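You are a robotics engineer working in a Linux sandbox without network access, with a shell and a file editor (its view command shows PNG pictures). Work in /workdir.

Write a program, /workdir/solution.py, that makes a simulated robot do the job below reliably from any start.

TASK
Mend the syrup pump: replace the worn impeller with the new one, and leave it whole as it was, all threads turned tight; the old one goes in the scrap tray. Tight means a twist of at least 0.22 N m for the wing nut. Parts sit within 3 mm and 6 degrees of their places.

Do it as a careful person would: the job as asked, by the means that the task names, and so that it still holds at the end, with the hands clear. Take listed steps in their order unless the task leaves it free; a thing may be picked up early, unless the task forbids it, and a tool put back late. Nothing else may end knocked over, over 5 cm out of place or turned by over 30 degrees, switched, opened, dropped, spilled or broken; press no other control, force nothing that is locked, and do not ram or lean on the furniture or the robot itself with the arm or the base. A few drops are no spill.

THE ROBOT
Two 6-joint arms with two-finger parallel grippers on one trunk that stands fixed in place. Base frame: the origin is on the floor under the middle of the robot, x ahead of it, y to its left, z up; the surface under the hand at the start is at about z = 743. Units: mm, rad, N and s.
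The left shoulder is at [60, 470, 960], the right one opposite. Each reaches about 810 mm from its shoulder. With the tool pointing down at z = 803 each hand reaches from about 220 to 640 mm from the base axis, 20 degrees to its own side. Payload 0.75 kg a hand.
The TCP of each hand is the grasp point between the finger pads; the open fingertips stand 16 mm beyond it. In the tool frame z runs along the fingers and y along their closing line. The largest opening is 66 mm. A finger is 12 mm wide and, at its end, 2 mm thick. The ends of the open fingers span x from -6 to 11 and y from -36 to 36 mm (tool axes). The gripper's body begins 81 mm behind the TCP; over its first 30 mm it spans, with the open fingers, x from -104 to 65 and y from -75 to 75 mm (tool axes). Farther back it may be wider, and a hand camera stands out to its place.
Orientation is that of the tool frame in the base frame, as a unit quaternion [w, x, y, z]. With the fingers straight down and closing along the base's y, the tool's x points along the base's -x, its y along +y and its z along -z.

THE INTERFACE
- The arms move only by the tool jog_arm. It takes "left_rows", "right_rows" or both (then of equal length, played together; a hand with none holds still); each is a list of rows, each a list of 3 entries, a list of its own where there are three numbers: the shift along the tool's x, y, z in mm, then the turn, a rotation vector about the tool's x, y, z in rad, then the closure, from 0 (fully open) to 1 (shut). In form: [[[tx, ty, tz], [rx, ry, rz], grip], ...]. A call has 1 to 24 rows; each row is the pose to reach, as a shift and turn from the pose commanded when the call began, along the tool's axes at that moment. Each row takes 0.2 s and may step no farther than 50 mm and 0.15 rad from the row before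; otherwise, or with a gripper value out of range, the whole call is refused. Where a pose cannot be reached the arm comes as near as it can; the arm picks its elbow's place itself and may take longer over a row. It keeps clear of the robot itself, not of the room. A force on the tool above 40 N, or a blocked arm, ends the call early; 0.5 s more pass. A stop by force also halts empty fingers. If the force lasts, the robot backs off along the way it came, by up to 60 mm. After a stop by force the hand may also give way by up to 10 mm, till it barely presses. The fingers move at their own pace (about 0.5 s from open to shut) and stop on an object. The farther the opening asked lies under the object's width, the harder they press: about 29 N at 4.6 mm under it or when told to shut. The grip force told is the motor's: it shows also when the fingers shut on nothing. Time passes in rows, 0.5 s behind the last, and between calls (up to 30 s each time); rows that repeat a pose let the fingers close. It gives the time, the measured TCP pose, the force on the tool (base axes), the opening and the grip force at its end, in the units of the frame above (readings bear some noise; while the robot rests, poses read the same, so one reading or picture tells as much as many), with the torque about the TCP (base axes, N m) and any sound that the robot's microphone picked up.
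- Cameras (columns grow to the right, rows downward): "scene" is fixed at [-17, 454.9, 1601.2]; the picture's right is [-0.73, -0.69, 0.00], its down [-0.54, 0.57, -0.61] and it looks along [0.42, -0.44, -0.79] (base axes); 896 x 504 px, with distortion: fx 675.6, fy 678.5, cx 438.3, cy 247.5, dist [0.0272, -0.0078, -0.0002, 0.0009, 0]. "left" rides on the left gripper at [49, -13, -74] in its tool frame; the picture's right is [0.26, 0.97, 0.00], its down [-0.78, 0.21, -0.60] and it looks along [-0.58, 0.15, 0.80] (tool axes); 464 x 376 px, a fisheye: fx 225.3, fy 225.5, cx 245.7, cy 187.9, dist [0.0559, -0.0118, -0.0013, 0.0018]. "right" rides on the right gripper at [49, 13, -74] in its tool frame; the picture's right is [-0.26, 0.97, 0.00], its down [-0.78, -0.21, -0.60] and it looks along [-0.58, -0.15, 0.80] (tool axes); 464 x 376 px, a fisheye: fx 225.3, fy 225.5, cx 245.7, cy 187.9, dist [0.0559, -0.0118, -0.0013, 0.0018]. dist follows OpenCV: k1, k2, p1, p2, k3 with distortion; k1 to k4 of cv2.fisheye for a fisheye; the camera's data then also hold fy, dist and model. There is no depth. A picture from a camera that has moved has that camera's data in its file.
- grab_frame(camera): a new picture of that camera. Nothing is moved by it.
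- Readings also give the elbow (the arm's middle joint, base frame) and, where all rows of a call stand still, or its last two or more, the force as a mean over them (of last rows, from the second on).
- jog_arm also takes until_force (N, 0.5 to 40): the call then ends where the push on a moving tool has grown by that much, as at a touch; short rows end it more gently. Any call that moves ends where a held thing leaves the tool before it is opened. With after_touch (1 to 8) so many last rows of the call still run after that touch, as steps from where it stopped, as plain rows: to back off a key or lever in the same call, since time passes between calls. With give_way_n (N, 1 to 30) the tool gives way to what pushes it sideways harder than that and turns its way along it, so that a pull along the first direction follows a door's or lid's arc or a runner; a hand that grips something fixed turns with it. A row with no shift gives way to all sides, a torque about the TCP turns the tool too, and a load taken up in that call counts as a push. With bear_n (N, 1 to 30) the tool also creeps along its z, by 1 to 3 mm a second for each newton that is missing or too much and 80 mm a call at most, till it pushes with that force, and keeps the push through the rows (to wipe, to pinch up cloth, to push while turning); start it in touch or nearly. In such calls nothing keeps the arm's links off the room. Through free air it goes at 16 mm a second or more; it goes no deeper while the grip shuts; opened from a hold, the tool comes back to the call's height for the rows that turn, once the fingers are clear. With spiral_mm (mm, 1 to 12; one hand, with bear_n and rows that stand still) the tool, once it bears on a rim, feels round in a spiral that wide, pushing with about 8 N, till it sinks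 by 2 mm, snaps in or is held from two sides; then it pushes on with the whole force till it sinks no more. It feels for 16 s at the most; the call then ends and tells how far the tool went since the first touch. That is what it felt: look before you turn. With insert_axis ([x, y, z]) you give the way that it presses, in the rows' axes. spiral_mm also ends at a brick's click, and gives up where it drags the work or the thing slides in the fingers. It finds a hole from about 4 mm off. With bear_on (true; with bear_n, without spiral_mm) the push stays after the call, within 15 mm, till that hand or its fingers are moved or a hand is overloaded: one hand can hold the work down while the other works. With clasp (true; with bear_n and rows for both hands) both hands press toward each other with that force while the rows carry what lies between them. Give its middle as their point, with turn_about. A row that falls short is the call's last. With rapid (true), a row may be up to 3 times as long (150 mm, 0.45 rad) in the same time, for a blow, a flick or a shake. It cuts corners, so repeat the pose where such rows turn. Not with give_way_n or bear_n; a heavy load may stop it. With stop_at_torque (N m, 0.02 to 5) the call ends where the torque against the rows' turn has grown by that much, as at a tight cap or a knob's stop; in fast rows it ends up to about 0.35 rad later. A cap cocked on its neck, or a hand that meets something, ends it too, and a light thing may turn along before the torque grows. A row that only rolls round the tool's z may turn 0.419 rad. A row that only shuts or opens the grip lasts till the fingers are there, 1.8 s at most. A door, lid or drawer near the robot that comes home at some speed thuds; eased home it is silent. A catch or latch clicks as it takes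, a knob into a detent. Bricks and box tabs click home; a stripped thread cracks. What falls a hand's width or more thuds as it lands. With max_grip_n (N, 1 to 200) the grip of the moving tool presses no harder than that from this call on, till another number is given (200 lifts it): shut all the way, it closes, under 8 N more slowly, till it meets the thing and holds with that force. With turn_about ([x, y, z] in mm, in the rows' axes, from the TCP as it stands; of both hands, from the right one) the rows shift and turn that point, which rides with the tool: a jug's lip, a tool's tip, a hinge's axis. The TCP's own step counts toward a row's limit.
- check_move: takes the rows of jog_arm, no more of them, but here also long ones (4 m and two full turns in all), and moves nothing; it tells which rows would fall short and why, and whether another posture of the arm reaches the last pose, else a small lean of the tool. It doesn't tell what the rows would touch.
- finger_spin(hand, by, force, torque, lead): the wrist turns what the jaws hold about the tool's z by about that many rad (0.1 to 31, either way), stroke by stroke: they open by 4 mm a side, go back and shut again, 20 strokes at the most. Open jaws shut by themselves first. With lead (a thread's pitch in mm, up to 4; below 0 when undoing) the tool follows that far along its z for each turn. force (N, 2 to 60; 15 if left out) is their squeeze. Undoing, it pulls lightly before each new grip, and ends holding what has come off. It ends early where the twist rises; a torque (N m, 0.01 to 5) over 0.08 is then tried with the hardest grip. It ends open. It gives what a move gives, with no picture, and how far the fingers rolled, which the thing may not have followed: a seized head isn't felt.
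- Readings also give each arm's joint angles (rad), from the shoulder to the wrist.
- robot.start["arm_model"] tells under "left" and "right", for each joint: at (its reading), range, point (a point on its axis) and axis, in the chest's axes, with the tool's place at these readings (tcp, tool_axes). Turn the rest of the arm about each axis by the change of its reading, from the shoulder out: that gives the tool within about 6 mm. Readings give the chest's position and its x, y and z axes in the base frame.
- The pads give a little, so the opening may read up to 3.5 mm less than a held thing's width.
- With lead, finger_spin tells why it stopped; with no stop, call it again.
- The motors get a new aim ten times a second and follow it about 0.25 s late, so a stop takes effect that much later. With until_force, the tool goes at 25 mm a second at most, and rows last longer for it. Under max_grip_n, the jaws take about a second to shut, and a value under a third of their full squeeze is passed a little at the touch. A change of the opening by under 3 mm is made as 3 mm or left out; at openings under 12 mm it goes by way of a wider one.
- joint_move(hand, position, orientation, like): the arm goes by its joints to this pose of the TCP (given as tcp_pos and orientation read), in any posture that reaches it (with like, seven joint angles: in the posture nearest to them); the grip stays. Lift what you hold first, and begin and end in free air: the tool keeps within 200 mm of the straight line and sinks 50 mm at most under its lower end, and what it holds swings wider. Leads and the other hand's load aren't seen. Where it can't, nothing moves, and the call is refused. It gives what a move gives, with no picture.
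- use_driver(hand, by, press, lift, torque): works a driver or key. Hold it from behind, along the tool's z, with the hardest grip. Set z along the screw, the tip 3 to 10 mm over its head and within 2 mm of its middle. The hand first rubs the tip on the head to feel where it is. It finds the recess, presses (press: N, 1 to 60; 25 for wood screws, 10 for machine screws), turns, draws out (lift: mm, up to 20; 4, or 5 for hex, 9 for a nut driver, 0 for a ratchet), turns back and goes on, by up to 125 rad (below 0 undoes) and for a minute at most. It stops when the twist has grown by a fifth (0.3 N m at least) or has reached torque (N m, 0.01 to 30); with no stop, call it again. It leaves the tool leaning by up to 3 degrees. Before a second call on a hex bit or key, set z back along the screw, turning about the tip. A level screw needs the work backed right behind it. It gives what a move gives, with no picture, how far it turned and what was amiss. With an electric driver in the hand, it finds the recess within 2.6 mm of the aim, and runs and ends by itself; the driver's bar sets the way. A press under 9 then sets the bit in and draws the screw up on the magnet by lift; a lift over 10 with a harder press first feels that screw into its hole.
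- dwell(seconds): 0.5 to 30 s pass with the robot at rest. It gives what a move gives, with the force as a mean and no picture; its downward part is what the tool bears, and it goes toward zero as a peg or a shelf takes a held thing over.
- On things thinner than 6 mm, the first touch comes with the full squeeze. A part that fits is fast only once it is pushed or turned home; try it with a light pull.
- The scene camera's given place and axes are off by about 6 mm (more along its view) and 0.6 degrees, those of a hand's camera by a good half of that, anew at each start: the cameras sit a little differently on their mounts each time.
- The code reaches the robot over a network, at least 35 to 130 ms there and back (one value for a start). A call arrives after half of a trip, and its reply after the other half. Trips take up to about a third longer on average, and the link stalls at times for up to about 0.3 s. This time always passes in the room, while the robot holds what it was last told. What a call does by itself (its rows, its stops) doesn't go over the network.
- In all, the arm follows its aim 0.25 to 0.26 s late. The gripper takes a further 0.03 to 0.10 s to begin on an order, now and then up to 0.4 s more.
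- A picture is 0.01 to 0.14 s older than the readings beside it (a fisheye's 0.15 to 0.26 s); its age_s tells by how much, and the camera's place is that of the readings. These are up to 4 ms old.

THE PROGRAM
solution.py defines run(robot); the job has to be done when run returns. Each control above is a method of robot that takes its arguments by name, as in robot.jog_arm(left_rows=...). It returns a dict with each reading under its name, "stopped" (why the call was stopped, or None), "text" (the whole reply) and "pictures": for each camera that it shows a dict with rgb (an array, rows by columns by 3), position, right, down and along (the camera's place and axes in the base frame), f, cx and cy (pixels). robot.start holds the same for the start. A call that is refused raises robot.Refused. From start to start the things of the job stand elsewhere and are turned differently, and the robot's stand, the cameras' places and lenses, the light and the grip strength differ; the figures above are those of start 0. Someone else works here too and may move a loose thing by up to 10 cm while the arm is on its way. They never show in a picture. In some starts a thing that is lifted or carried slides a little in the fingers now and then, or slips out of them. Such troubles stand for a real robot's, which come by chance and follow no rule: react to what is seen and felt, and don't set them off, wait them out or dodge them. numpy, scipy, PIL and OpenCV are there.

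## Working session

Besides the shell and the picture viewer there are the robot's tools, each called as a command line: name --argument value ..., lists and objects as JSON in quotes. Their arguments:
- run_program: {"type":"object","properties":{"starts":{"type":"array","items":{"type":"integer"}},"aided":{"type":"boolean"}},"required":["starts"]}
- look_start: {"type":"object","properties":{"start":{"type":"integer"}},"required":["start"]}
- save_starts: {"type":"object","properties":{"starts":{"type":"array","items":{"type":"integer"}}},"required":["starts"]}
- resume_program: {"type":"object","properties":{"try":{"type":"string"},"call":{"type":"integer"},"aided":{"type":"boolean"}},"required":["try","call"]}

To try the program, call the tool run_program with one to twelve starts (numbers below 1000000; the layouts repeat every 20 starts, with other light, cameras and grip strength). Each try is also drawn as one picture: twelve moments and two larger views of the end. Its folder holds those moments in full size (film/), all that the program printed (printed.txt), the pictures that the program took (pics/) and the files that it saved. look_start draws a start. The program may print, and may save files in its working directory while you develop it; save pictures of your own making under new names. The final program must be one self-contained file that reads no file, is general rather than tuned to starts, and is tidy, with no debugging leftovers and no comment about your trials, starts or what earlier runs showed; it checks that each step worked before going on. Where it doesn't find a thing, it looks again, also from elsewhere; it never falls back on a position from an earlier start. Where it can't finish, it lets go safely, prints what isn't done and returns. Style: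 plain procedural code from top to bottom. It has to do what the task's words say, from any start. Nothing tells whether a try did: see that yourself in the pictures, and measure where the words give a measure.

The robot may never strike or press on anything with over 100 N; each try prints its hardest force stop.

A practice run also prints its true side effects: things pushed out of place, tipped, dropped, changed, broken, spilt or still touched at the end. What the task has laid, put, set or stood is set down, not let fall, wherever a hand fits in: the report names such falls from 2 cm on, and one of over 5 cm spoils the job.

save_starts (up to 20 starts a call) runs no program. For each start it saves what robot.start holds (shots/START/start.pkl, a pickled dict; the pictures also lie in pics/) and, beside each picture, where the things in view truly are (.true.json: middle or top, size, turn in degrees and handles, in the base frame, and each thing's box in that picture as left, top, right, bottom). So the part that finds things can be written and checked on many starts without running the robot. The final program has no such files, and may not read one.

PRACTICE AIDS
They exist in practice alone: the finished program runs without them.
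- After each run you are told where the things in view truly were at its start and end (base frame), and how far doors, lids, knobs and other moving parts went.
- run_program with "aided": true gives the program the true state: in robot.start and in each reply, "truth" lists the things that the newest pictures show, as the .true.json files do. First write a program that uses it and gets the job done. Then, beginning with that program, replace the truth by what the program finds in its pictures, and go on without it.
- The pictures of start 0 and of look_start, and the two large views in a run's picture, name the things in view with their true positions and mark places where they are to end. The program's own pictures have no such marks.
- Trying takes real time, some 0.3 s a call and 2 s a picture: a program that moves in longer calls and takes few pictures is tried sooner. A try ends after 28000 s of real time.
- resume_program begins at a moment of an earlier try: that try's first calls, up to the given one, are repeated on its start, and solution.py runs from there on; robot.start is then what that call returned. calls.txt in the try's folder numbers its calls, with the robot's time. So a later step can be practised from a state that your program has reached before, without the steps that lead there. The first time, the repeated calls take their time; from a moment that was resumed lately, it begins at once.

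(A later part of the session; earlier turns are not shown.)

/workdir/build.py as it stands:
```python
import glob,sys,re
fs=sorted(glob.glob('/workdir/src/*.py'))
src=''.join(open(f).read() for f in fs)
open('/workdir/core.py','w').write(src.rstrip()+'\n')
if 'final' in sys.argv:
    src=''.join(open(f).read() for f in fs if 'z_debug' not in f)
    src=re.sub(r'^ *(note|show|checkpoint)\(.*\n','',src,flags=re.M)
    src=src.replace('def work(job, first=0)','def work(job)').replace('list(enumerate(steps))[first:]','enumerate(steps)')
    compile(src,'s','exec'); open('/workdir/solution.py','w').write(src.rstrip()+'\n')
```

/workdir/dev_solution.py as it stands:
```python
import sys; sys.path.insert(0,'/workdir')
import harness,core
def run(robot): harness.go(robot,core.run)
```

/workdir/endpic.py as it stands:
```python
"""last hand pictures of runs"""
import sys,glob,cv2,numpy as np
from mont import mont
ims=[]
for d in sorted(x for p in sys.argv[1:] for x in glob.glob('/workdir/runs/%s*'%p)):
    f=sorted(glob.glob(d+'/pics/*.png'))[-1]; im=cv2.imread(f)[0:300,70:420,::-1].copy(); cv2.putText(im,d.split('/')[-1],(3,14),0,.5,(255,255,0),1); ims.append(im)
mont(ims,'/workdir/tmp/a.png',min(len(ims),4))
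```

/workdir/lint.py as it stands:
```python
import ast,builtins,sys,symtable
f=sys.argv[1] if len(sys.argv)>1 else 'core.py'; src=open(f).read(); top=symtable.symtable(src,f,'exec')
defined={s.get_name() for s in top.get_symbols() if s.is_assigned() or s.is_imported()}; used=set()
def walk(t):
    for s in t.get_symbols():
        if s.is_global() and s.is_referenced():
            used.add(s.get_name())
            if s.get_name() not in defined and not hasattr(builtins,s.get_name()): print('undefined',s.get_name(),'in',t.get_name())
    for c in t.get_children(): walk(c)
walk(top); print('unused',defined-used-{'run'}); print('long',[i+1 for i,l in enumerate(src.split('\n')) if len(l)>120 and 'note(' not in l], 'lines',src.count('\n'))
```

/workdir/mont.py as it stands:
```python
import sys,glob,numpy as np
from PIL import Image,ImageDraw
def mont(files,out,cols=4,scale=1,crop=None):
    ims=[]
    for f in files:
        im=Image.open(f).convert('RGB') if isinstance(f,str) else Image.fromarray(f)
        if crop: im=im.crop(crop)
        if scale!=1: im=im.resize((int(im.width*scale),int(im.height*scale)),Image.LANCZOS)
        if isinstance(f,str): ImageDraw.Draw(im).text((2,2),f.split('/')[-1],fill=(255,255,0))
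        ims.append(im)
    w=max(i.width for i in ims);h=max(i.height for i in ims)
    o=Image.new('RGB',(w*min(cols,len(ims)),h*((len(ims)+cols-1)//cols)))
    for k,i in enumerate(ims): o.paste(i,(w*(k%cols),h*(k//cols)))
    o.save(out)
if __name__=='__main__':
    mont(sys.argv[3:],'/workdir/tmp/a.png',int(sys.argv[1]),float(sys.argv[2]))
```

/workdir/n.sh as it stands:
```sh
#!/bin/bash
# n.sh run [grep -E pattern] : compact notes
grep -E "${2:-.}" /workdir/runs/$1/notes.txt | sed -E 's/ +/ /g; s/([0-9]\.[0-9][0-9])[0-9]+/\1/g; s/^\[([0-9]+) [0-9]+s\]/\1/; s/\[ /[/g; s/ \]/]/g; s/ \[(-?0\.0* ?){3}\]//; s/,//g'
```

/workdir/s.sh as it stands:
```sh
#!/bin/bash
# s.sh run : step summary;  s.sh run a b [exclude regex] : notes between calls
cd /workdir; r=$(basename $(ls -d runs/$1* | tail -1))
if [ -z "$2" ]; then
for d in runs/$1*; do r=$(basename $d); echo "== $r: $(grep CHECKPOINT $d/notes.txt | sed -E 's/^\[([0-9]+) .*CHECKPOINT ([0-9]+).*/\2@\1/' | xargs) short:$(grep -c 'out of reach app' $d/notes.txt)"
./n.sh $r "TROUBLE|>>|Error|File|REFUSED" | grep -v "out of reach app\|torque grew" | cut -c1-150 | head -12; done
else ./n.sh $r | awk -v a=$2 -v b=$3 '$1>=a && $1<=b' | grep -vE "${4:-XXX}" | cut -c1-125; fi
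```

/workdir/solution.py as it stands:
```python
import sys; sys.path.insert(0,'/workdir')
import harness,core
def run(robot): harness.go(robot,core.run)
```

```bash
cd /workdir && cat src/g_nuts.py src/h_job.py; cat rs.sh; cat harness.py
```

```text
# ---------------------------------------------------------------- the wing nuts

def twist_limit(arm):
    return 2.95 - abs(arm.calibration[5])


def room_to_roll(arm, way):
    return twist_limit(arm) + way * to_polar(arm, arm.goal)[5]


def see_nut(job, view, nut):
    """Find the nut on its stud. Gives how far it stands above the cover, infinite if it isn't there."""
    seat = job.pump @ nut.seat
    wings = grid([-16, -13, -10, 10, 13, 16], [0], [12, 20])
    poses = [seat @ shift(z=z) @ turn(z=a) for a in np.arange(0, np.pi, 0.1) for z in (0, 3, 6)]
    gold = sample(view.gold, np.array([project(view, apply(inv(view.camera) @ pose, wings)) for pose in poses])).mean(1)
    starts = [poses[k] for k in np.argsort(-gold)[[0, 2, 5, 9, 14, 20]]]
    pose, share, _ = max((fit_shape(view, NUT, start, [0.5, 0.5, 2, 0.005, 0.005, 0.12]) for start in starts),
                         key=lambda fit: fit[1])
    note("nut", gold.max(), share, to_six(inv(seat) @ pose))
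    show(view, [(job.shape, job.pump), (NUT, pose)])
    if share < 0.35:
        return np.inf
    nut.pose = pose
    return (inv(seat) @ pose)[2, 3]


def go_to_nut(job, arm, nut, way):
    seat = job.pump @ nut.seat
    arm.width = WING_ROOM * job.scale
    travel(job, arm, shift(z=42) @ grip_pose(nut, seat, bearing(arm, seat[:3, 3]) + 1.4 * way))


def line_up(job, arm, nut, way, slack=0.2):
    """Roll the open fingers about in line with the wings, with most room to turn this way. Gives the grip's pose."""
    limit, ahead = twist_limit(arm), bearing(arm, nut.pose[:3, 3])
    twist = heading_for(arm, nut, nut.pose, way * (limit + slack - np.pi / 2)) - ahead + way * 0.3
    goal = grip_pose(nut, nut.pose, ahead + np.clip(twist, -limit, limit))
    swing = to_polar(arm, arm.goal)[5] - to_polar(arm, goal)[5]
    if abs(swing) > 0.3:
        roll(job, arm, swing, stop_at_torque=0.4)
    return goal


def grip_nut(job, arm, nut, way):
    """From above the stud or round it, grip the nut's barrel with room to turn it this way. Gives its height."""
    for attempt in range(6):
        height = see_nut(job, anchor(job, arm), nut)
        if height > 15:
            raise Failed("a wing nut doesn't show on its stud")
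        before = arm.goal
        goal = shift(z=max(0, 2 - height)) @ line_up(job, arm, nut, way, min(0.3 + 0.06 * attempt, 0.42))
        far = norm(gap(before, goal)[:3]) > 12
        settle(job, arm, shift(z=6 * far) @ goal, 1.3 + far, 1.3 + far, 5)
        if far or abs(gap(before, goal)[5]) > 200:
            continue
        if shut_on(job, arm, nut):
            nut.held = inv(tool_pose(job, arm)) @ nut.pose
            return height
        set_opening(job, arm, WING_ROOM * job.scale)
    raise Failed("the fingers don't get hold of a wing nut")


def release_nut(job, arm, nut):
    """Take the strain off the wrist, and open the fingers wider than the wings."""
    if abs(twist_on(job, arm)) > 0.2:
        roll(job, arm, to_six(inv(arm.aim) @ read_pose(job, arm))[5])
    nut.pose, arm.load = tool_pose(job, arm) @ nut.held, None
    set_opening(job, arm, WING_ROOM * job.scale)


def undo_nut(job, arm, nut):
    """Turn a nut off its stud and lift it."""
    go_to_nut(job, arm, nut, -1)
    for stroke in range(20):
        height = grip_nut(job, arm, nut, -1)
        swing = room_to_roll(arm, -1)
        roll(job, arm, -swing, 0.4 if stroke else 0.2)
        note("rolled", swing, opening(job, arm), job.reading[arm.name + "_ft_force"], job.reading[arm.name + "_ft_torque"])
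        if (height + swing / 6 > 6.5 or stroke > 9) and pull(job, arm, 7, 6 if stroke < 12 else 9):
            arm.load, nut.seated = nut, False
            move(job, arm, shift(z=28) @ arm.goal, step=10)
            return
        release_nut(job, arm, nut)
        line_up(job, arm, nut, -1)
    raise Failed("a wing nut doesn't come off")


def take_off_nut(job, nut):
    arm = arm_at(job, nut)
    if nut.seated:
        undo_nut(job, arm, nut)
    put_aside(job, arm)


def sits_true(nut):
    """Whether the held nut lies on the wrist's axis, so that rolling doesn't make it wobble."""
    return tilt_of(rigid(nut.held)) > np.pi - 0.08 and norm(nut.held[:2, 3]) < 2 and 14 < nut.held[2, 3] < 21.5


def start_nut(job, arm, nut):
    """Set a nut on its stud and turn it till a light pull shows that the thread has taken."""
    for attempt in range(6):
        pick_up(job, arm, nut)
        stud = job.pump @ nut.seat
        yaw = bearing(arm, stud[:3, 3]) + twist_limit(arm) - 0.25 + yaw_of(turn(y=np.pi) @ nut.held)
        goal = hover(job, arm, nut.seat @ turn(z=yaw - yaw_of(stud)), 11)
        note("true", to_six(nut.held @ turn(y=np.pi)), sits_true(nut))
        if not sits_true(nut) and attempt < 4:
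            put_aside(job, arm)
            continue
        slide(job, arm, shift(z=2) @ goal, 5)
        roll(job, arm, room_to_roll(arm, 1), 0.25)
        note("start", gap(goal, tool_pose(job, arm))[:3], job.reading[arm.name + "_ft_force"], twist_on(job, arm), opening(job, arm))
        if not pull(job, arm, 8, 7):
            nut.seated = True
            release_nut(job, arm, nut)
            line_up(job, arm, nut, 1)
            return
    raise Failed("a wing nut doesn't take its thread")


def turn_till_tight(job, arm):
    """Turn the gripped nut slowly, as far as the wrist goes. Gives whether it got tight."""
    nudges = 0
    while twist_on(job, arm) < TIGHT:
        room = room_to_roll(arm, 1)
        if room < 0.03:
            return False
        try:
            if nudges:
                nudges -= 1
                roll(job, arm, 0.022)
            elif twist_on(job, arm) > 0.22:
                roll(job, arm, min(room, 0.5), 0.025, stop_at_torque=0.15)
            else:
                roll(job, arm, min(room, 1.8), 0.08, stop_at_torque=0.25)
        except Stopped:
            nudges = 5
        note("slow", nudges, twist_on(job, arm), opening(job, arm), read_joints(job, arm)[5])
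    return True


def put_on_nut(job, nut):
    arm = arm_at(job, nut)
    if nut.seated:
        go_to_nut(job, arm, nut, 1)
    else:
        start_nut(job, arm, nut)
    height, tight = np.inf, False
    for stroke in range(20):
        height = min(height, grip_nut(job, arm, nut, 1))
        if height > 2.2:
            roll(job, arm, room_to_roll(arm, 1), stop_at_torque=0.4)
        else:
            tight = turn_till_tight(job, arm)
        release_nut(job, arm, nut)
        if tight:
            height = see_nut(job, anchor(job, arm), nut)
            move(job, arm, shift(z=35) @ arm.goal, step=12)
            if height > 2:
                raise Failed("a wing nut binds before it is down")
            return
        line_up(job, arm, nut, 1)
    raise Failed("a wing nut doesn't get tight")


# ---------------------------------------------------------------- the cover and the impellers

def seen_on_seat(job, arm, part, starts=(np.eye(4),)):
    """How a part lies against its seat in the pump, or None if it doesn't show there."""
    seat = job.pump @ part.seat
    view = anchor(job, arm, [(part.shape, seat)] * (job.shape is OPEN_PUMP))
    seat = job.pump @ part.seat
    pose, share, _ = max((fit_shape(view, part.shape, seat @ start, [0.4, 0.4, 2, 0.01, 0.01, 0.05],
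                                    others=[(RIM, job.pump)], tries=3) for start in starts), key=lambda fit: fit[1])
    note("seat", part.name, share, to_six(inv(seat) @ pose))
    show(view, [(part.shape, pose), (RIM, job.pump)])
    return inv(seat) @ pose if share > 0.35 else None


def look_down_on_pump(job, arm):
    arm.width = 66
    place = job.pump @ shift(z=10)
    travel(job, arm, grip_pose(job.cover, place, bearing(arm, place[:3, 3]), lean_for(arm, job.cover, place, 0)))


def take_off_cover(job):
    arm = arm_at(job, job.cover)
    if job.cover.seated:
        survey(job, arm, free_spot(job, arm, job.cover))
        pick_up(job, arm, job.cover, bearing(arm, job.pump[:3, 3]) - yaw_of(job.pump))
    job.shape = OPEN_PUMP
    put_aside(job, arm)


def see_worn_impeller(job):
    """Learn from the worn impeller how the shaft is turned."""
    arm = arm_at(job, job.worn)
    look_down_on_pump(job, arm)
    seen = seen_on_seat(job, arm, job.worn, [turn(z=yaw) for yaw in np.arange(-0.5, 0.51, 0.1)])
    if seen is None:
        raise Failed("the worn impeller doesn't show in the pump")
    job.worn.seat = job.new.seat = job.worn.seat @ turn(z=yaw_of(seen))
    job.worn.pose = job.pump @ job.worn.seat


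def arm_for_scrap(job, tray):
    """The arm that takes the worn impeller to the tray with the least lean of its fingers, and that lean."""
    part = job.worn
    leans = [max(lean_for(arm, part, shift(*tray), 35), lean_for(arm, part, part.pose, 40)) for arm in job.arms]
    note("leans", leans)
    return job.arms[np.argmin(leans)], min(leans)


def pass_worn_impeller(job):
    """Where neither arm gets well to both pump and tray, stand the worn impeller between the arms."""
    arm, part = arm_at(job, job.worn), job.worn
    if part.seated and arm_for_scrap(job, find_tray(job))[1] > 0.3:
        survey(job, job.arms[0], [340, job.pump[1, 3] + 200])
        lean = lean_for(arm, part, shift(*free_spot(job, arm, part)), 35)
        pick_up(job, arm, part, bearing(arm, part.pose[:3, 3]) - yaw_of(part.pose), lean)
    put_aside(job, arm)


def scrap_worn_impeller(job):
    part = job.worn
    tray = find_tray(job)
    arm, lean = arm_for_scrap(job, tray)
    arm = next((other for other in job.arms if other.load), arm)
    pick_up(job, arm, part, bearing(arm, part.pose[:3, 3]) - yaw_of(part.pose), lean)
    place = carry_over(job, arm, tray)
    again = tray_middle(job)
    if again is None or norm(again - tray) > 20:
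        raise Failed("the scrap tray has moved")
    set_down(job, arm, shift(*(again - tray) / 2) @ place)
    move(job, arm, viewpoint(arm, tray, 130, 20), rest=3)
    view = look(job, arm)
    round_it = project(view, apply(inv(view.camera), part.pose[:3, 3] + lathe([(38, 0)])))
    note("in tray", sample(view.red, round_it[None]).mean())
    if not see_part(job, view, part) or sample(view.red, round_it[None]).mean() < 0.3:
        raise Failed("the worn impeller doesn't show in the scrap tray")


def put_in_impeller(job):
    arm, part = job.arms[1], job.new
    if part.seated:
        return
    pick_up(job, arm, part, bearing(arm, job.pump[:3, 3]) - yaw_of(job.pump @ part.seat),
            lean_for(arm, part, job.pump @ part.seat, 55))
    goal = hover(job, arm, part.seat, 31)
    if slide(job, arm, shift(z=19) @ goal, 7, 2, wiggles=10) > 2:
        raise Failed("the new impeller doesn't go onto the shaft")
    slide(job, arm, shift(z=10) @ goal, 18, 3)
    part.seated = True
    let_go(job, arm)


def press_impeller_home(job):
    """Push on the hub with the fingertips, and see that the impeller is down."""
    arm, part = arm_at(job, job.new), job.new
    for attempt in range(4):
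        look_down_on_pump(job, arm)
        seen = seen_on_seat(job, arm, part, [shift(z=z) for z in range(0, 25, 3)])
        if seen is None:
            raise Failed("the new impeller doesn't show in the pump")
        if attempt and seen[2, 3] < 1.2 + 0.4 * attempt:
            return
        top = job.pump @ part.seat @ shift(z=12.5)
        goal = grip_pose(part, top, bearing(arm, top[:3, 3]), lean_for(arm, part, top, 30)) @ shift(-2)
        arm.width = 13
        settle(job, arm, shift(z=seen[2, 3] + 5) @ goal, 1.2, 2.0, 5)
        slide(job, arm, shift(z=-4) @ goal, 26 + attempt, 2.5)
        ease(job, arm)
    raise Failed("the new impeller doesn't go home")


def put_on_cover(job):
    arm, part = arm_at(job, job.cover), job.cover
    pick_up(job, arm, part, bearing(arm, job.pump[:3, 3]) - yaw_of(job.pump),
            lean_for(arm, part, job.pump @ part.seat, 42))
    goal = hover(job, arm, part.seat, 19)
    if slide(job, arm, shift(z=3) @ goal, 5, wiggles=12) > 0:
        raise Failed("the cover doesn't go over the studs")
    slide(job, arm, shift(z=-4) @ goal, 8, 2)
    part.seated = True
    let_go(job, arm)
    look_down_on_pump(job, arm)
    seen = seen_on_seat(job, arm, part, [shift(z=z) for z in range(0, 17, 4)])
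    if seen is None or seen[2, 3] > 2.5:
        raise Failed("the cover doesn't lie flat")
    job.shape = SHUT_PUMP


def check_pump(job):
    """See from above that all three nuts are down on the cover."""
    arm = arm_at(job, job.cover)
    arm.width, doubtful = 66, job.nuts
    for twist in (0, 0.8, -0.8):
        travel(job, arm, viewpoint(arm, job.pump[:3, 3], 85, 20, twist))
        view = anchor(job, arm)
        doubtful = [nut for nut in doubtful if see_nut(job, view, nut) > 2]
        if not doubtful:
            return
    raise Failed("a wing nut doesn't show down on the cover")


# ---------------------------------------------------------------- the job

def take_stock(job):
    """List the parts, chart the table and find the new impeller before anything is opened."""
    for part in job.parts:
        if part.seated:
            part.pose = job.pump @ part.seat
    left, right = job.arms
    if any(arm_at(job, nut) is left for nut in job.nuts):
        survey(job, left, left.shoulder[:2] + [325, -60])
        survey(job, left, left.shoulder[:2] + [325, 200])
    survey(job, right, right.shoulder[:2] + [325, -220])
    job.new.pose = shift(*right.shoulder[:2] + [325, 40], job.table)
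    find_part(job, job.new)


def recover(job):
    """After a mishap, open the hands that carry nothing loose, and lift them clear."""
    for arm in job.arms:
        if arm.parked:
            continue
        ease(job, arm)
        part = arm.load
        if part:
            part.pose = tool_pose(job, arm) @ part.held
            if norm(gap(part.pose, job.pump @ part.seat)[:3]) < part.depth + 1 and not part.seated:
                part.seated = opening(job, arm) < 2 or not pull(job, arm, 8, 8)
            if part.seated or opening(job, arm) < 2:
                arm.load = None
        if not arm.load:
            set_opening(job, arm, 56)
        move(job, arm, raised(arm, arm.goal, min(arm.goal[2, 3] + 45, job.pump[2, 3] + 95)), step=8)


def persist(job, step, *arguments):
    """Do a step, trying anew after each mishap. Gives what keeps it from being done, or None."""
    trouble = None
    for attempt in range(5):
        try:
            if trouble:
                recover(job)
            step(job, *arguments)
            return None
        except (Failed, job.robot.Refused) as error:
            trouble = str(error)
            note("TROUBLE", step.__name__, trouble)
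    return trouble


def list_steps(job):
    left, right = job.arms
    return [("calibrate the right arm", calibrate, right),
            ("calibrate the left arm", calibrate, left),
            ("find the new impeller", take_stock),
            *[("take off wing nut %d" % k, take_off_nut, nut) for k, nut in enumerate(job.nuts, 1)],
            ("take off the cover", take_off_cover),
            ("find the worn impeller", see_worn_impeller),
            ("bring the worn impeller within reach of the tray", pass_worn_impeller),
            ("put the worn impeller in the scrap tray", scrap_worn_impeller),
            ("put the new impeller on the shaft", put_in_impeller),
            ("press the new impeller home", press_impeller_home),
            ("put the cover on", put_on_cover),
            *[("turn wing nut %d tight" % k, put_on_nut, nut) for k, nut in enumerate(job.nuts, 1)],
            ("see that the pump is whole", check_pump)]


def work(job, first=0):
    steps = list_steps(job)
    for k, (name, step, *arguments) in list(enumerate(steps))[first:]:
        checkpoint(job, "%d %s" % (k, name))
        trouble = persist(job, step, *arguments)
        if trouble:
            print("Gave up: %s. Not done: %s." % (trouble, "; ".join(rest[0] for rest in steps[k:])))
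            persist(job, recover)
            break
    checkpoint(job, "99 end")
    for step in (put_aside, park):
        for arm in job.arms:
            persist(job, step, arm)


def run(robot):
    job = start_job(robot)
    job.nuts = [make_part("wing nut", NUT, 7.5, 14.6, np.pi, stud, 8) for stud in STUDS]
    job.cover = make_part("cover", COVER, 20, 34, 2 * np.pi / 3, COVER_SEAT, 16)
    job.worn = make_part("worn impeller", IMPELLER, 37.5, 21, np.pi / 3, shift(z=-36), 28)
    job.new = make_part("new impeller", IMPELLER, 37.5, 21, np.pi / 3, None, 28)
    job.parts = [*job.nuts, job.cover, job.worn, job.new]
    work(job)


#!/bin/bash
# rs.sh run step : write a solution.py that resumes at the checkpoint of that step; no args: whole job
cd /workdir; python build.py; python lint.py
if [ -z "$1" ]; then cp dev_solution.py solution.py; exit; fi
n=$(grep "CHECKPOINT $2 " runs/$1/notes.txt | sed -E 's/^\[([0-9]+).*/\1/')
cat > solution.py <<F
import sys; sys.path.insert(0,'/workdir')
import harness,core
def run(robot): harness.go(robot,lambda w:core.work(w.resume('$1',$n),$2))
F
echo call $n
"""dev wrapper: logs calls, notes, overlays and checkpoints"""
import os; os.environ['OMP_NUM_THREADS']='1'; os.environ['OPENBLAS_NUM_THREADS']='1'
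import pickle,time,copy,traceback,numpy as np,cv2
import core,dbg
from PIL import Image
np.set_printoptions(precision=3,suppress=True,linewidth=220)
SH=lambda:{k:v for k,v in vars(core).items() if k.isupper() and hasattr(v,'edges')}
class P(pickle.Pickler):
    def persistent_id(s,o): return next((k for k,v in SH().items() if v is o),None) if isinstance(o,core.SimpleNamespace) else None
class U(pickle.Unpickler):
    def persistent_load(s,k): return SH()[k]
def load(run,n): return U(open('/workdir/runs/%s/ck_%d.pkl'%(run,n),'rb')).load()
class Wrap:
    def __init__(s,robot,n0=0):
        s.r=robot; s.start=robot.start; s.Refused=robot.Refused; s.log=[('start',{},robot.start)]; s.n=n0; s.t=0
        s.f=open('notes.txt','w'); os.makedirs('ov',exist_ok=True); s.k=0
        core.note=s.note; core.show=s.show; core.checkpoint=s.checkpoint
    def __getattr__(s,n):
        def f(**k):
            try: r=getattr(s.r,n)(**k)
            except s.Refused as e: s.note('REFUSED',n,e); raise
            s.n+=1; s.t=r.get('time_s',s.t); s.log.append((n,k,{a:b for a,b in r.items() if a!='pictures'}))
            extra={a:b for a,b in r.items() if b and not a.startswith(('left_','right_','chest')) and a not in('text','time_s','truth','pictures','taken') and 'joints allow' not in a and 'stops so far' not in a}
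            if extra: s.note('  >>',n,extra)
            return r
        return f
    def note(s,*a):
        print('[%d %.0fs]'%(s.n,s.t),*[('%.3f'%x if isinstance(x,(float,np.floating)) else x) for x in a],file=s.f,flush=True)
    def show(s,view,bodies,tag=''):
        s.k+=1; d={k:v for k,v in vars(view).items() if k in('camera','fisheye','cast','lens','focal','centre','tool','width','read','joints')}
        d['png']=cv2.imencode('.png',view.rgb.astype(np.uint8))[1]
        name=lambda sh:[k for k,v in vars(core).items() if v is sh][0]
        d['bodies']=[(name(sh),p) for sh,p in bodies]; d['blockers']=[(name(sh),p) for sh,p in view.blockers]; d['truth']=s.log[-1][2].get('truth')
        pickle.dump(d,open('ov/%04d_%03d%s.pkl'%(s.n,s.k,tag),'wb'))
    def checkpoint(s,job,name):
        r=job.robot; job.robot=None
        for v in job.sightings:
            for k in ('rgb','dx','dy','light','gold','blue','red','brown','blockers'): vars(v).pop(k,None)
        P(open('ck_%d.pkl'%s.n,'wb')).dump(job); job.robot=r; s.note('CHECKPOINT',name)
    def resume(s,run,n):
        job=load(run,n); job.robot=s; s.n=n; return job
    def close(s): pickle.dump(s.log,open('log.pkl','wb'))
def go(robot,fn):
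    w=Wrap(robot)
    try: fn(w)
    except Exception as e: print('EXC',repr(e)[:200]); w.note(traceback.format_exc())
    finally: w.close()
```

```bash
cd /workdir && ls runs | tail -5 && ls runs/$(ls runs | tail -1) && head -c 900 runs/$(ls runs | tail -1)/calls.txt; python build.py final && python lint.py solution.py; wc -l solution.py; awk 'length>120' solution.py; df -h . | tail -1
```

```text
024_start30
025_start26
026_start37
027_start39
027_start41
calls.txt
ck_0.pkl
ck_136.pkl
ck_20.pkl
ck_233.pkl
ck_316.pkl
ck_357.pkl
ck_360.pkl
ck_40.pkl
ck_438.pkl
ck_470.pkl
ck_50.pkl
ck_510.pkl
ck_529.pkl
ck_561.pkl
ck_653.pkl
ck_757.pkl
ck_863.pkl
ck_865.pkl
film
film.png
log.pkl
notes.txt
ov
pics
printed.txt
solution.py
1 8.3 s jog_arm
2 9.2 s jog_arm
3 12.4 s jog_arm
4 14.4 s jog_arm
5 16.4 s jog_arm
6 17.4 s jog_arm
7 17.5 s grab_frame
8 18.6 s jog_arm
9 18.7 s grab_frame
10 18.9 s grab_frame
11 22.5 s jog_arm
12 22.6 s grab_frame
13 25.5 s jog_arm
14 25.6 s grab_frame
15 28.3 s jog_arm
16 28.4 s grab_frame
17 31.9 s jog_arm
18 32.0 s grab_frame
19 34.7 s jog_arm
20 34.7 s grab_frame
21 39.1 s jog_arm
22 44.5 s jog_arm
23 47.6 s jog_arm
24 49.6 s jog_arm
25 51.6 s jog_arm
26 52.6 s jog_arm
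27 52.7 s grab_frame
28 53.8 s jog_arm
29 53.9 s grab_frame
30 54.1 s grab_frame
31 57.6 s jog_arm
32 57.6 s grab_frame
33 60.5 s jog_arm
34 60.6 s grab_frame
35 62.7 s jog_arm
36 62.8 s grab_frame
37 65.3 s jog_arm
38 65.4 s grab_frame
39 67.9 s jog_arm
40 67.9 s grab_frame
41 73.9 s jog_arm
42 75.9 s jog_arm
43 78.7 s jog_arm
44 78.8 s grab_frame
45 81.4 s jog_arm
46 81.5 s grab_frame
47 85.6 s jog_arm
48 85.7 s gunused {'VANE'}
long [] lines 1530
1530 solution.py
/dev/vda        252G  2.7G   79G   4% /
```

run_program --starts '[43,45]'

```text
start 43: the program ran to its end; ended at 1174 s after 736 calls; force stops 0; side effects: none; picture: runs/028_start43/film.png
truly, at the start (base frame, mm): syrup pump middle [326.0, -62.0, 804.0], turned -115.0 degrees; new impeller middle [358.0, -368.0, 777.0], turned -112.0 degrees; pump cover middle [293.0, -46.0, 861.0], turned -115.0 degrees; wing nut middle [337.0, -67.0, 865.0], turned -130.0 degrees; wing nut middle [276.0, 21.0, 865.0], turned -140.0 degrees; wing nut middle [230.0, -75.0, 866.0], turned -117.0 degrees; scrap tray top [495.0, 141.0, 750.0], turned -70.0 degrees; scrap tray middle [495.0, 141.0, 760.0], turned -70.0 degrees; spares board middle [360.0, -353.0, 751.0], turned -98.0 degrees; drip insert middle [367.0, 439.0, 759.0], turned -89.0 degrees; pump leaflet middle [663.0, -195.0, 885.0], turned -96.0 degrees
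truly, at the end (base frame, mm): syrup pump middle [326.0, -61.0, 804.0], turned -116.0 degrees; pump cover middle [294.0, -46.0, 861.0], turned -116.0 degrees; wing nut middle [336.0, -67.0, 864.0], turned -81.0 degrees; wing nut middle [276.0, 21.0, 864.0], turned 103.0 degrees; wing nut middle [230.0, -75.0, 864.0], turned -45.0 degrees; worn impeller middle [501.0, 148.0, 773.0], turned -85.0 degrees; scrap tray top [497.0, 140.0, 750.0], turned -70.0 degrees; spares board middle [360.0, -353.0, 751.0], turned -98.0 degrees

start 45: the program ran to its end; ended at 1257 s after 798 calls; force stops 0; side effects: none; picture: runs/028_start45/film.png
truly, at the start (base frame, mm): syrup pump middle [365.0, -174.0, 804.0], turned -77.0 degrees; new impeller middle [297.0, -416.0, 778.0], turned 179.0 degrees; pump cover middle [331.0, -182.0, 860.0], turned -77.0 degrees; wing nut middle [376.0, -172.0, 863.0], turned 149.0 degrees; wing nut middle [277.0, -142.0, 863.0], turned 22.0 degrees; wing nut middle [301.0, -243.0, 864.0], turned 135.0 degrees; scrap tray top [361.0, 161.0, 752.0], turned -82.0 degrees; scrap tray middle [361.0, 161.0, 761.0], turned -82.0 degrees; drip insert middle [222.0, 347.0, 760.0], turned -75.0 degrees; deli cup middle [630.0, 161.0, 784.0], turned 7.0 degrees
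truly, at the end (base frame, mm): syrup pump middle [365.0, -175.0, 804.0], turned -77.0 degrees; pump cover middle [330.0, -183.0, 860.0], turned -76.0 degrees; wing nut middle [376.0, -172.0, 863.0], turned 114.0 degrees; wing nut middle [276.0, -142.0, 863.0], turned -52.0 degrees; wing nut middle [300.0, -244.0, 863.0], turned -62.0 degrees; worn impeller middle [365.0, 167.0, 774.0], turned -59.0 degrees; scrap tray top [361.0, 160.0, 752.0], turned -82.0 degrees; spares board middle [391.0, -502.0, 752.0], turned -79.0 degrees; drip insert middle [222.0, 347.0, 760.0], turned -75.0 degrees
```

```bash
cd /workdir && python endpic.py 028_start43 028_start45; cp solution.py tmp/final_v1.py; ./rs.sh
```

```text
unused {'VANE'}
long [] lines 1572
```

View /workdir/tmp/a.png

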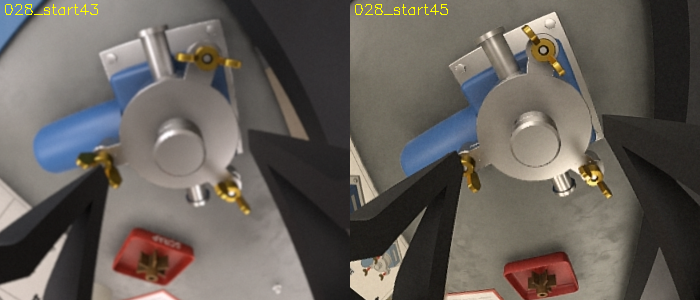

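run_program --starts '[20,33,24,38,34,27]'

```text
start 20: the program ran to its end; ended at 790 s after 504 calls; force stops 1, the hardest at 40 N; side effects: none; picture: runs/029_start20/film.png
truly, at the start (base frame, mm): syrup pump middle [386.0, 30.0, 802.0], turned -135.0 degrees; new impeller middle [403.0, -369.0, 774.0], turned 15.0 degrees; pump cover middle [360.0, 56.0, 861.0], turned -135.0 degrees; wing nut middle [395.0, 22.0, 864.0], turned 71.0 degrees; wing nut middle [366.0, 127.0, 865.0], turned -155.0 degrees; wing nut middle [289.0, 50.0, 864.0], turned -135.0 degrees; scrap tray top [399.0, 278.0, 747.0], turned -95.0 degrees; scrap tray middle [399.0, 278.0, 755.0], turned -95.0 degrees; spares board middle [364.0, -323.0, 747.0], turned -79.0 degrees; pump leaflet middle [723.0, -12.0, 874.0], turned -93.0 degrees; drip insert middle [267.0, 508.0, 755.0], turned -80.0 degrees
truly, at the end (base frame, mm): syrup pump middle [386.0, 30.0, 802.0], turned -135.0 degrees; new impeller middle [344.0, -134.0, 771.0], turned -29.0 degrees; pump cover middle [393.0, 470.0, 760.0], turned -79.0 degrees; wing nut middle [395.0, 604.0, 754.0], turned 21.0 degrees; wing nut middle [395.0, 676.0, 754.0], turned -152.0 degrees; wing nut middle [325.0, 597.0, 754.0], turned 45.0 degrees; worn impeller middle [404.0, 279.0, 770.0], turned -110.0 degrees; scrap tray top [400.0, 277.0, 747.0], turned -95.0 degrees; drip insert middle [267.0, 508.0, 755.0], turned -80.0 degrees; spares board middle [364.0, -323.0, 747.0], turned -79.0 degrees; scrap tray middle [400.0, 277.0, 755.0], turned -95.0 degrees
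Gave up: the right arm fell short. Not done: put the new impeller on the shaft; press the new impeller home; put the cover on; turn wing nut 1 tight; turn wing nut 2 tight; turn wing nut 3 tight; see that the pump is whole.

start 33: the program ran to its end; ended at 727 s after 453 calls; force stops 0; side effects: none; picture: runs/029_start33/film.png
truly, at the start (base frame, mm): syrup pump middle [324.0, -250.0, 800.0], turned -115.0 degrees; new impeller middle [356.0, -638.0, 775.0], turned -104.0 degrees; pump cover middle [293.0, -236.0, 856.0], turned -115.0 degrees; wing nut middle [335.0, -255.0, 858.0], turned -115.0 degrees; wing nut middle [275.0, -171.0, 859.0], turned 61.0 degrees; wing nut middle [232.0, -264.0, 859.0], turned -162.0 degrees; scrap tray top [515.0, 13.0, 749.0], turned -91.0 degrees; drip insert middle [343.0, 305.0, 756.0], turned -87.0 degrees; spares board middle [349.0, -567.0, 749.0], turned -96.0 degrees
truly, at the end (base frame, mm): syrup pump middle [324.0, -250.0, 800.0], turned -115.0 degrees; new impeller middle [341.0, -795.0, 766.0], turned -94.0 degrees; pump cover middle [433.0, -548.0, 769.0], turned -174.0 degrees; wing nut middle [394.0, -398.0, 755.0], turned 31.0 degrees; wing nut middle [451.0, -359.0, 755.0], turned -167.0 degrees; wing nut middle [397.0, -739.0, 755.0], turned -42.0 degrees; worn impeller middle [528.0, 11.0, 771.0], turned -97.0 degrees; scrap tray top [517.0, 9.0, 749.0], turned -90.0 degrees; spares board middle [349.0, -567.0, 749.0], turned -96.0 degrees
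Gave up: the right arm fell short. Not done: put the new impeller on the shaft; press the new impeller home; put the cover on; turn wing nut 1 tight; turn wing nut 2 tight; turn wing nut 3 tight; see that the pump is whole.

start 24: the program ran to its end; ended at 1295 s after 834 calls; force stops 1, the hardest at 40 N; side effects: none; picture: runs/029_start24/film.png
truly, at the start (base frame, mm): syrup pump middle [381.0, -40.0, 798.0], turned -55.0 degrees; new impeller middle [415.0, -428.0, 772.0], turned 173.0 degrees; pump cover middle [353.0, -59.0, 852.0], turned -55.0 degrees; wing nut middle [390.0, -34.0, 855.0], turned -55.0 degrees; wing nut middle [289.0, -42.0, 855.0], turned -55.0 degrees; wing nut middle [347.0, -125.0, 855.0], turned -55.0 degrees; scrap tray top [453.0, 285.0, 747.0], turned -116.0 degrees; spares board middle [431.0, -395.0, 747.0], turned -87.0 degrees; scrap tray middle [453.0, 285.0, 755.0], turned -116.0 degrees
truly, at the end (base frame, mm): syrup pump middle [381.0, -40.0, 798.0], turned -55.0 degrees; pump cover middle [353.0, -59.0, 852.0], turned -55.0 degrees; wing nut middle [390.0, -34.0, 855.0], turned -112.0 degrees; wing nut middle [289.0, -42.0, 855.0], turned -133.0 degrees; wing nut middle [347.0, -125.0, 855.0], turned -148.0 degrees; worn impeller middle [456.0, 290.0, 768.0], turned -19.0 degrees; scrap tray top [454.0, 285.0, 747.0], turned -116.0 degrees; drip insert middle [335.0, 469.0, 755.0], turned -80.0 degrees; spares board middle [431.0, -395.0, 747.0], turned -87.0 degrees; scrap tray middle [454.0, 285.0, 755.0], turned -116.0 degrees

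start 38: the program ran to its end; ended at 1175 s after 720 calls; force stops 0; side effects: none; picture: runs/029_start38/film.png
truly, at the start (base frame, mm): syrup pump middle [355.0, -125.0, 797.0], turned -109.0 degrees; new impeller middle [373.0, -353.0, 771.0], turned -153.0 degrees; pump cover middle [323.0, -113.0, 851.0], turned -109.0 degrees; wing nut middle [365.0, -128.0, 855.0], turned 129.0 degrees; wing nut middle [300.0, -52.0, 855.0], turned -157.0 degrees; wing nut middle [266.0, -147.0, 854.0], turned 140.0 degrees; scrap tray top [430.0, 217.0, 746.0], turned -104.0 degrees; scrap tray middle [430.0, 217.0, 755.0], turned -104.0 degrees; spares board middle [417.0, -383.0, 746.0], turned -87.0 degrees; drip insert middle [276.0, 430.0, 755.0], turned -77.0 degrees; pump leaflet middle [729.0, -129.0, 881.0], turned -92.0 degrees; deli cup middle [679.0, 234.0, 779.0], turned 5.0 degrees
truly, at the end (base frame, mm): syrup pump middle [354.0, -126.0, 797.0], turned -108.0 degrees; pump cover middle [322.0, -115.0, 851.0], turned -109.0 degrees; wing nut middle [365.0, -129.0, 854.0], turned 79.0 degrees; wing nut middle [298.0, -54.0, 854.0], turned -178.0 degrees; wing nut middle [266.0, -150.0, 854.0], turned 145.0 degrees; worn impeller middle [435.0, 214.0, 768.0], turned -75.0 degrees; scrap tray top [432.0, 214.0, 746.0], turned -104.0 degrees; drip insert middle [276.0, 430.0, 755.0], turned -77.0 degrees; spares board middle [417.0, -383.0, 746.0], turned -87.0 degrees

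start 34: the program ran to its end; ended at 1330 s after 822 calls; force stops 0; side effects: none; picture: runs/029_start34/film.png
truly, at the start (base frame, mm): syrup pump middle [420.0, -48.0, 800.0], turned -76.0 degrees; new impeller middle [503.0, -293.0, 774.0], turned 58.0 degrees; pump cover middle [387.0, -57.0, 856.0], turned -76.0 degrees; wing nut middle [432.0, -46.0, 861.0], turned 173.0 degrees; wing nut middle [332.0, -17.0, 860.0], turned 172.0 degrees; wing nut middle [357.0, -118.0, 861.0], turned -130.0 degrees; scrap tray top [428.0, 162.0, 748.0], turned -111.0 degrees; spares board middle [412.0, -302.0, 748.0], turned -80.0 degrees; scrap tray middle [428.0, 162.0, 757.0], turned -111.0 degrees; pump leaflet middle [752.0, -146.0, 883.0], turned -89.0 degrees; drip insert middle [292.0, 414.0, 757.0], turned -78.0 degrees
truly, at the end (base frame, mm): syrup pump middle [421.0, -46.0, 800.0], turned -75.0 degrees; pump cover middle [387.0, -56.0, 856.0], turned -75.0 degrees; wing nut middle [432.0, -43.0, 859.0], turned 53.0 degrees; wing nut middle [332.0, -16.0, 859.0], turned -123.0 degrees; wing nut middle [359.0, -116.0, 859.0], turned 68.0 degrees; worn impeller middle [433.0, 162.0, 770.0], turned -56.0 degrees; scrap tray top [430.0, 159.0, 748.0], turned -111.0 degrees; spares board middle [412.0, -302.0, 748.0], turned -80.0 degrees

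start 27: the program ran to its end; ended at 1430 s after 848 calls; force stops 0; side effects: none; picture: runs/029_start27/film.png
truly, at the start (base frame, mm): syrup pump middle [357.0, -135.0, 796.0], turned -62.0 degrees; new impeller middle [338.0, -493.0, 768.0], turned 41.0 degrees; pump cover middle [324.0, -153.0, 855.0], turned -62.0 degrees; wing nut middle [368.0, -130.0, 858.0], turned -62.0 degrees; wing nut middle [258.0, -126.0, 860.0], turned -130.0 degrees; wing nut middle [309.0, -223.0, 858.0], turned -62.0 degrees; scrap tray top [411.0, 187.0, 741.0], turned -89.0 degrees; scrap tray middle [411.0, 187.0, 750.0], turned -89.0 degrees; pump leaflet middle [628.0, -120.0, 866.0], turned -92.0 degrees; spares board middle [316.0, -433.0, 740.0], turned -79.0 degrees
truly, at the end (base frame, mm): syrup pump middle [357.0, -136.0, 796.0], turned -62.0 degrees; pump cover middle [324.0, -154.0, 855.0], turned -62.0 degrees; wing nut middle [368.0, -130.0, 858.0], turned -98.0 degrees; wing nut middle [257.0, -126.0, 858.0], turned -121.0 degrees; wing nut middle [309.0, -223.0, 858.0], turned -130.0 degrees; worn impeller middle [413.0, 190.0, 764.0], turned -33.0 degrees; scrap tray top [411.0, 187.0, 741.0], turned -89.0 degrees; spares board middle [316.0, -432.0, 740.0], turned -79.0 degrees; drip insert middle [290.0, 405.0, 748.0], turned -85.0 degrees
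```

```bash
cd /workdir && for r in 20 33 24 27; do echo == $r; ./s.sh 029_start$r | cut -c1-200; done
```

```text
== 20
== 029_start20: 0@0 1@19 2@40 3@57 4@142 5@233 6@318 7@354 8@357 9@361 10@407 99@489 short:0
457 >> jog_arm {'stopped': 'stopped in row 7 (right hand): the force on the tool passed its limit at 40 N (the readings are from after the stop); the 
457 TROUBLE put_in_impeller stopped in row 7 (right hand): the force on the tool passed its limit at 40 N (the readings are from after the stop); the 
464 TROUBLE put_in_impeller the right arm fell short
465 TROUBLE put_in_impeller the right arm fell short
476 TROUBLE put_in_impeller the right arm fell short
487 TROUBLE put_in_impeller the right arm fell short
== 33
== 029_start33: 0@0 1@19 2@39 3@49 4@130 5@215 6@283 7@319 8@322 9@384 10@416 99@440 short:0
426 TROUBLE put_in_impeller the right arm fell short
429 TROUBLE put_in_impeller the right arm fell short
432 TROUBLE put_in_impeller the right arm fell short
435 TROUBLE put_in_impeller the right arm fell short
438 TROUBLE put_in_impeller the right arm fell short
== 24
== 029_start24: 0@0 1@19 2@39 3@49 4@154 5@230 6@307 7@342 8@345 9@350 10@419 11@460 12@479 13@514 14@625 15@728 16@831 99@833 short:0
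373 >> jog_arm {'stopped': 'stopped in row 8 (left hand): the force on the tool passed its limit at 40 N (the readings are from after the stop); the c
373 TROUBLE scrap_worn_impeller stopped in row 8 (left hand): the force on the tool passed its limit at 40 N (the readings are from after the stop); t
== 27
== 029_start27: 0@0 1@19 2@39 3@49 4@127 5@201 6@282 7@319 8@321 9@371 10@400 11@437 12@463 13@505 14@597 15@741 16@843 99@847 short:0
```

```bash
cd /workdir && ./s.sh 029_start20 407 504 | cut -c1-260
```

```text
407 in tray 0.88
407 see worn impeller 0.83 0.83 [0.18 0.50 -0.44 0.00 0.00 -0.00]
407 CHECKPOINT 10 put the new impeller on the shaft
410 see new impeller 0.80 0.80 [0.13 0.11 2.33 -0.00 -0.00 -0.00]
411 settle 1 [0.2 -1.4 -0.5 0.3 -0.5 -0.3]
412 see new impeller 0.75 0.75 [0.54 0.11 -0.49 -0. 0. 0.]
415 settle 3 [-0.6 -0.4 0.1 0.2 -0.4 -1.1]
416 shut new impeller 20.40 33.10
420 anchor 0.69 [0. 0. 1. -2. -1. -1.]
420 held 0.60 [-0.50 0.02 0.79 0.00 -0.00 -0.01]
425 settle 5 [0.8 -0.4 7.8 1.8 -0.7 -0.6]
426 anchor 0.62 [-1. -4. -1. -2. 8. -4.]
426 held 0.62 [0.69 0.66 -0.49 0.01 -0.01 0.00]
431 settle 5 [-0.7 0.3 1.2 -1.6 0.7 0.2]
432 slide 0.00 0 [0.7 -0.3 12.4] [2.6 3.7 3.2]
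433 slide 2.00 0 [-0.5 -2.1 12.1] [-0.8 -5.9 -6.3]
434 slide 3.80 0 [-5.5 -3.3 10.9] [11.9 25.4 8.5]
435 slide 5.00 0 [-7.6 -4.8 10.5] [9.0 22.4 6.7]
436 slide 6.60 0 [-8.1 -4.7 10.4] [7.2 18.8 7.2]
437 slide 8.60 0 [-8.4 -4.8 10.1] [6.7 14.6 6.3]
438 slide 10.40 0 [-8.4 -4.9 10.] [-1.2 -1.2 5.9]
439 slide 12.30 0 [-8.4 -4.9 9.9] [12.4 27.0 15.4]
440 slide 7.10 1 [-8.3 -5.1 9.8] [12.5 30.2 13.7]
441 slide 3.50 2 [-8.7 -5.5 10.1] [10.2 23.8 8.0]
442 slide 5.70 2 [-8.8 -5.7 10.1] [0.5 4.4 4.1]
443 slide 7.70 2 [-8.7 -5.7 10.1] [14.5 31.6 13.4]
444 slide 4.40 3 [-10.2 -9.4 17.3] [-5.1 -9.2 -3.1]
445 slide 11.50 3 [-11.8 -13.6 18.2] [-3.4 -5.2 12.5]
446 slide 9.20 4 [-9.1 -13.5 16.6] [10.6 24.8 18.1]
447 slide 1.30 4 [-9.2 -14.6 15.8] [9.5 23.4 11.3]
448 slide 0.10 5 [-9.2 -14.6 15.7] [10.2 22.2 10.1]
449 slide 0.20 6 [-9.2 -16.6 14.2] [10.5 22.0 8.9]
450 slide 1.20 6 [-7.8 -14.6 14.8] [-1.8 -1.7 3.3]
451 slide 3.60 6 [-10.5 -20.8 15.1] [8.7 18.0 13.2]
452 slide 0.50 7 [-11.6 -22.8 13.4] [11.6 21.9 11.0]
453 slide 0.00 7 [-13. -21. 13.6] [9.2 21.6 10.3]
454 slide 0.00 8 [-10.7 -21.5 14.] [10.4 22.3 11.0]
455 slide 0.00 9 [-12.8 -20.1 13.3] [10.3 23.8 10.1]
456 slide 0.10 10 [-11.3 -21.3 12.6] [10.9 21.5 11.1]
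457 >> jog_arm {'stopped': 'stopped in row 7 (right hand): the force on the tool passed its limit at 40 N (the readings are f
457 TROUBLE put_in_impeller stopped in row 7 (right hand): the force on the tool passed its limit at 40 N (the readings are f
461 anchor 0.70 [1. 1. 1. -3. -2. 5.]
461 held 0.54 [8.42 2.52 5.83 0.05 -0.15 -0.04]
464 >> jog_arm {'right hand out of reach approached as far as the arm can': "row 8 (row 8: the arm would meet the robot's bod
464 TROUBLE put_in_impeller the right arm fell short
465 >> jog_arm {'right hand out of reach approached as far as the arm can': "row 1 (row 1: the arm would meet the robot's bod
465 TROUBLE put_in_impeller the right arm fell short
469 anchor 0.63 [-0. 1. 1. 0. -2. 6.]
469 held 0.25 [6.53 1.48 0.24 0.08 -0.22 -0.12]
474 settle 5 [67.2 135.6 40.7 6.3 -2.8 0.7]
475 anchor 0.66 [1. 3. -0. 1. -6. 3.]
475 held 0.10 [11.33 1.94 5.65 0.09 -0.23 -0.26]
476 >> jog_arm {'right hand out of reach approached as far as the arm can': "row 5 (row 5: the arm would meet the robot's bod
476 TROUBLE put_in_impeller the right arm fell short
480 anchor 0.65 [0. 0. 1. -2. -2. 7.]
480 held 0.22 [8.70 3.53 2.77 0.07 -0.22 0.00]
485 settle 5 [59.1 119.2 27. 0.1 1.5 1.9]
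486 anchor 0.62 [1. 2. 0. 0. -7. 3.]
486 held 0.11 [11.42 2.42 0.01 0.07 -0.22 -0.28]
487 >> jog_arm {'right hand out of reach approached as far as the arm can': "row 5 (row 5: the arm would meet the robot's bod
487 TROUBLE put_in_impeller the right arm fell short
489 CHECKPOINT 99 end
491 held 0.09 [10.49 2.16 4.58 0.07 -0.23 -0.24]
491 aside [333. -150. 742.47] 30.74
493 settle 1 [0.5 -0. -0.1 0.1 0.5 0.2]
494 slide 0.00 0 [0.1 0.1 23.9] [2.4 2.3 2.8]
495 slide 0.50 0 [-1.6 0. 20.9] [-0.6 -1.9 3.4]
496 slide 0.30 0 [-1.8 -0.7 17.4] [-4.2 -3.5 3.4]
497 slide 0.00 0 [-1.5 -1.5 13.4] [-5.8 -5.4 3.0]
498 slide 0.00 0 [0.6 0.7 10.5] [-0.5 -0.1 3.8]
499 slide 0.00 0 [1. 1.6 10.4] [-0.9 -1.0 8.3]
500 slide 0.90 1 [1.2 1.8 10.2] [-0.2 0.2 11.2]
```

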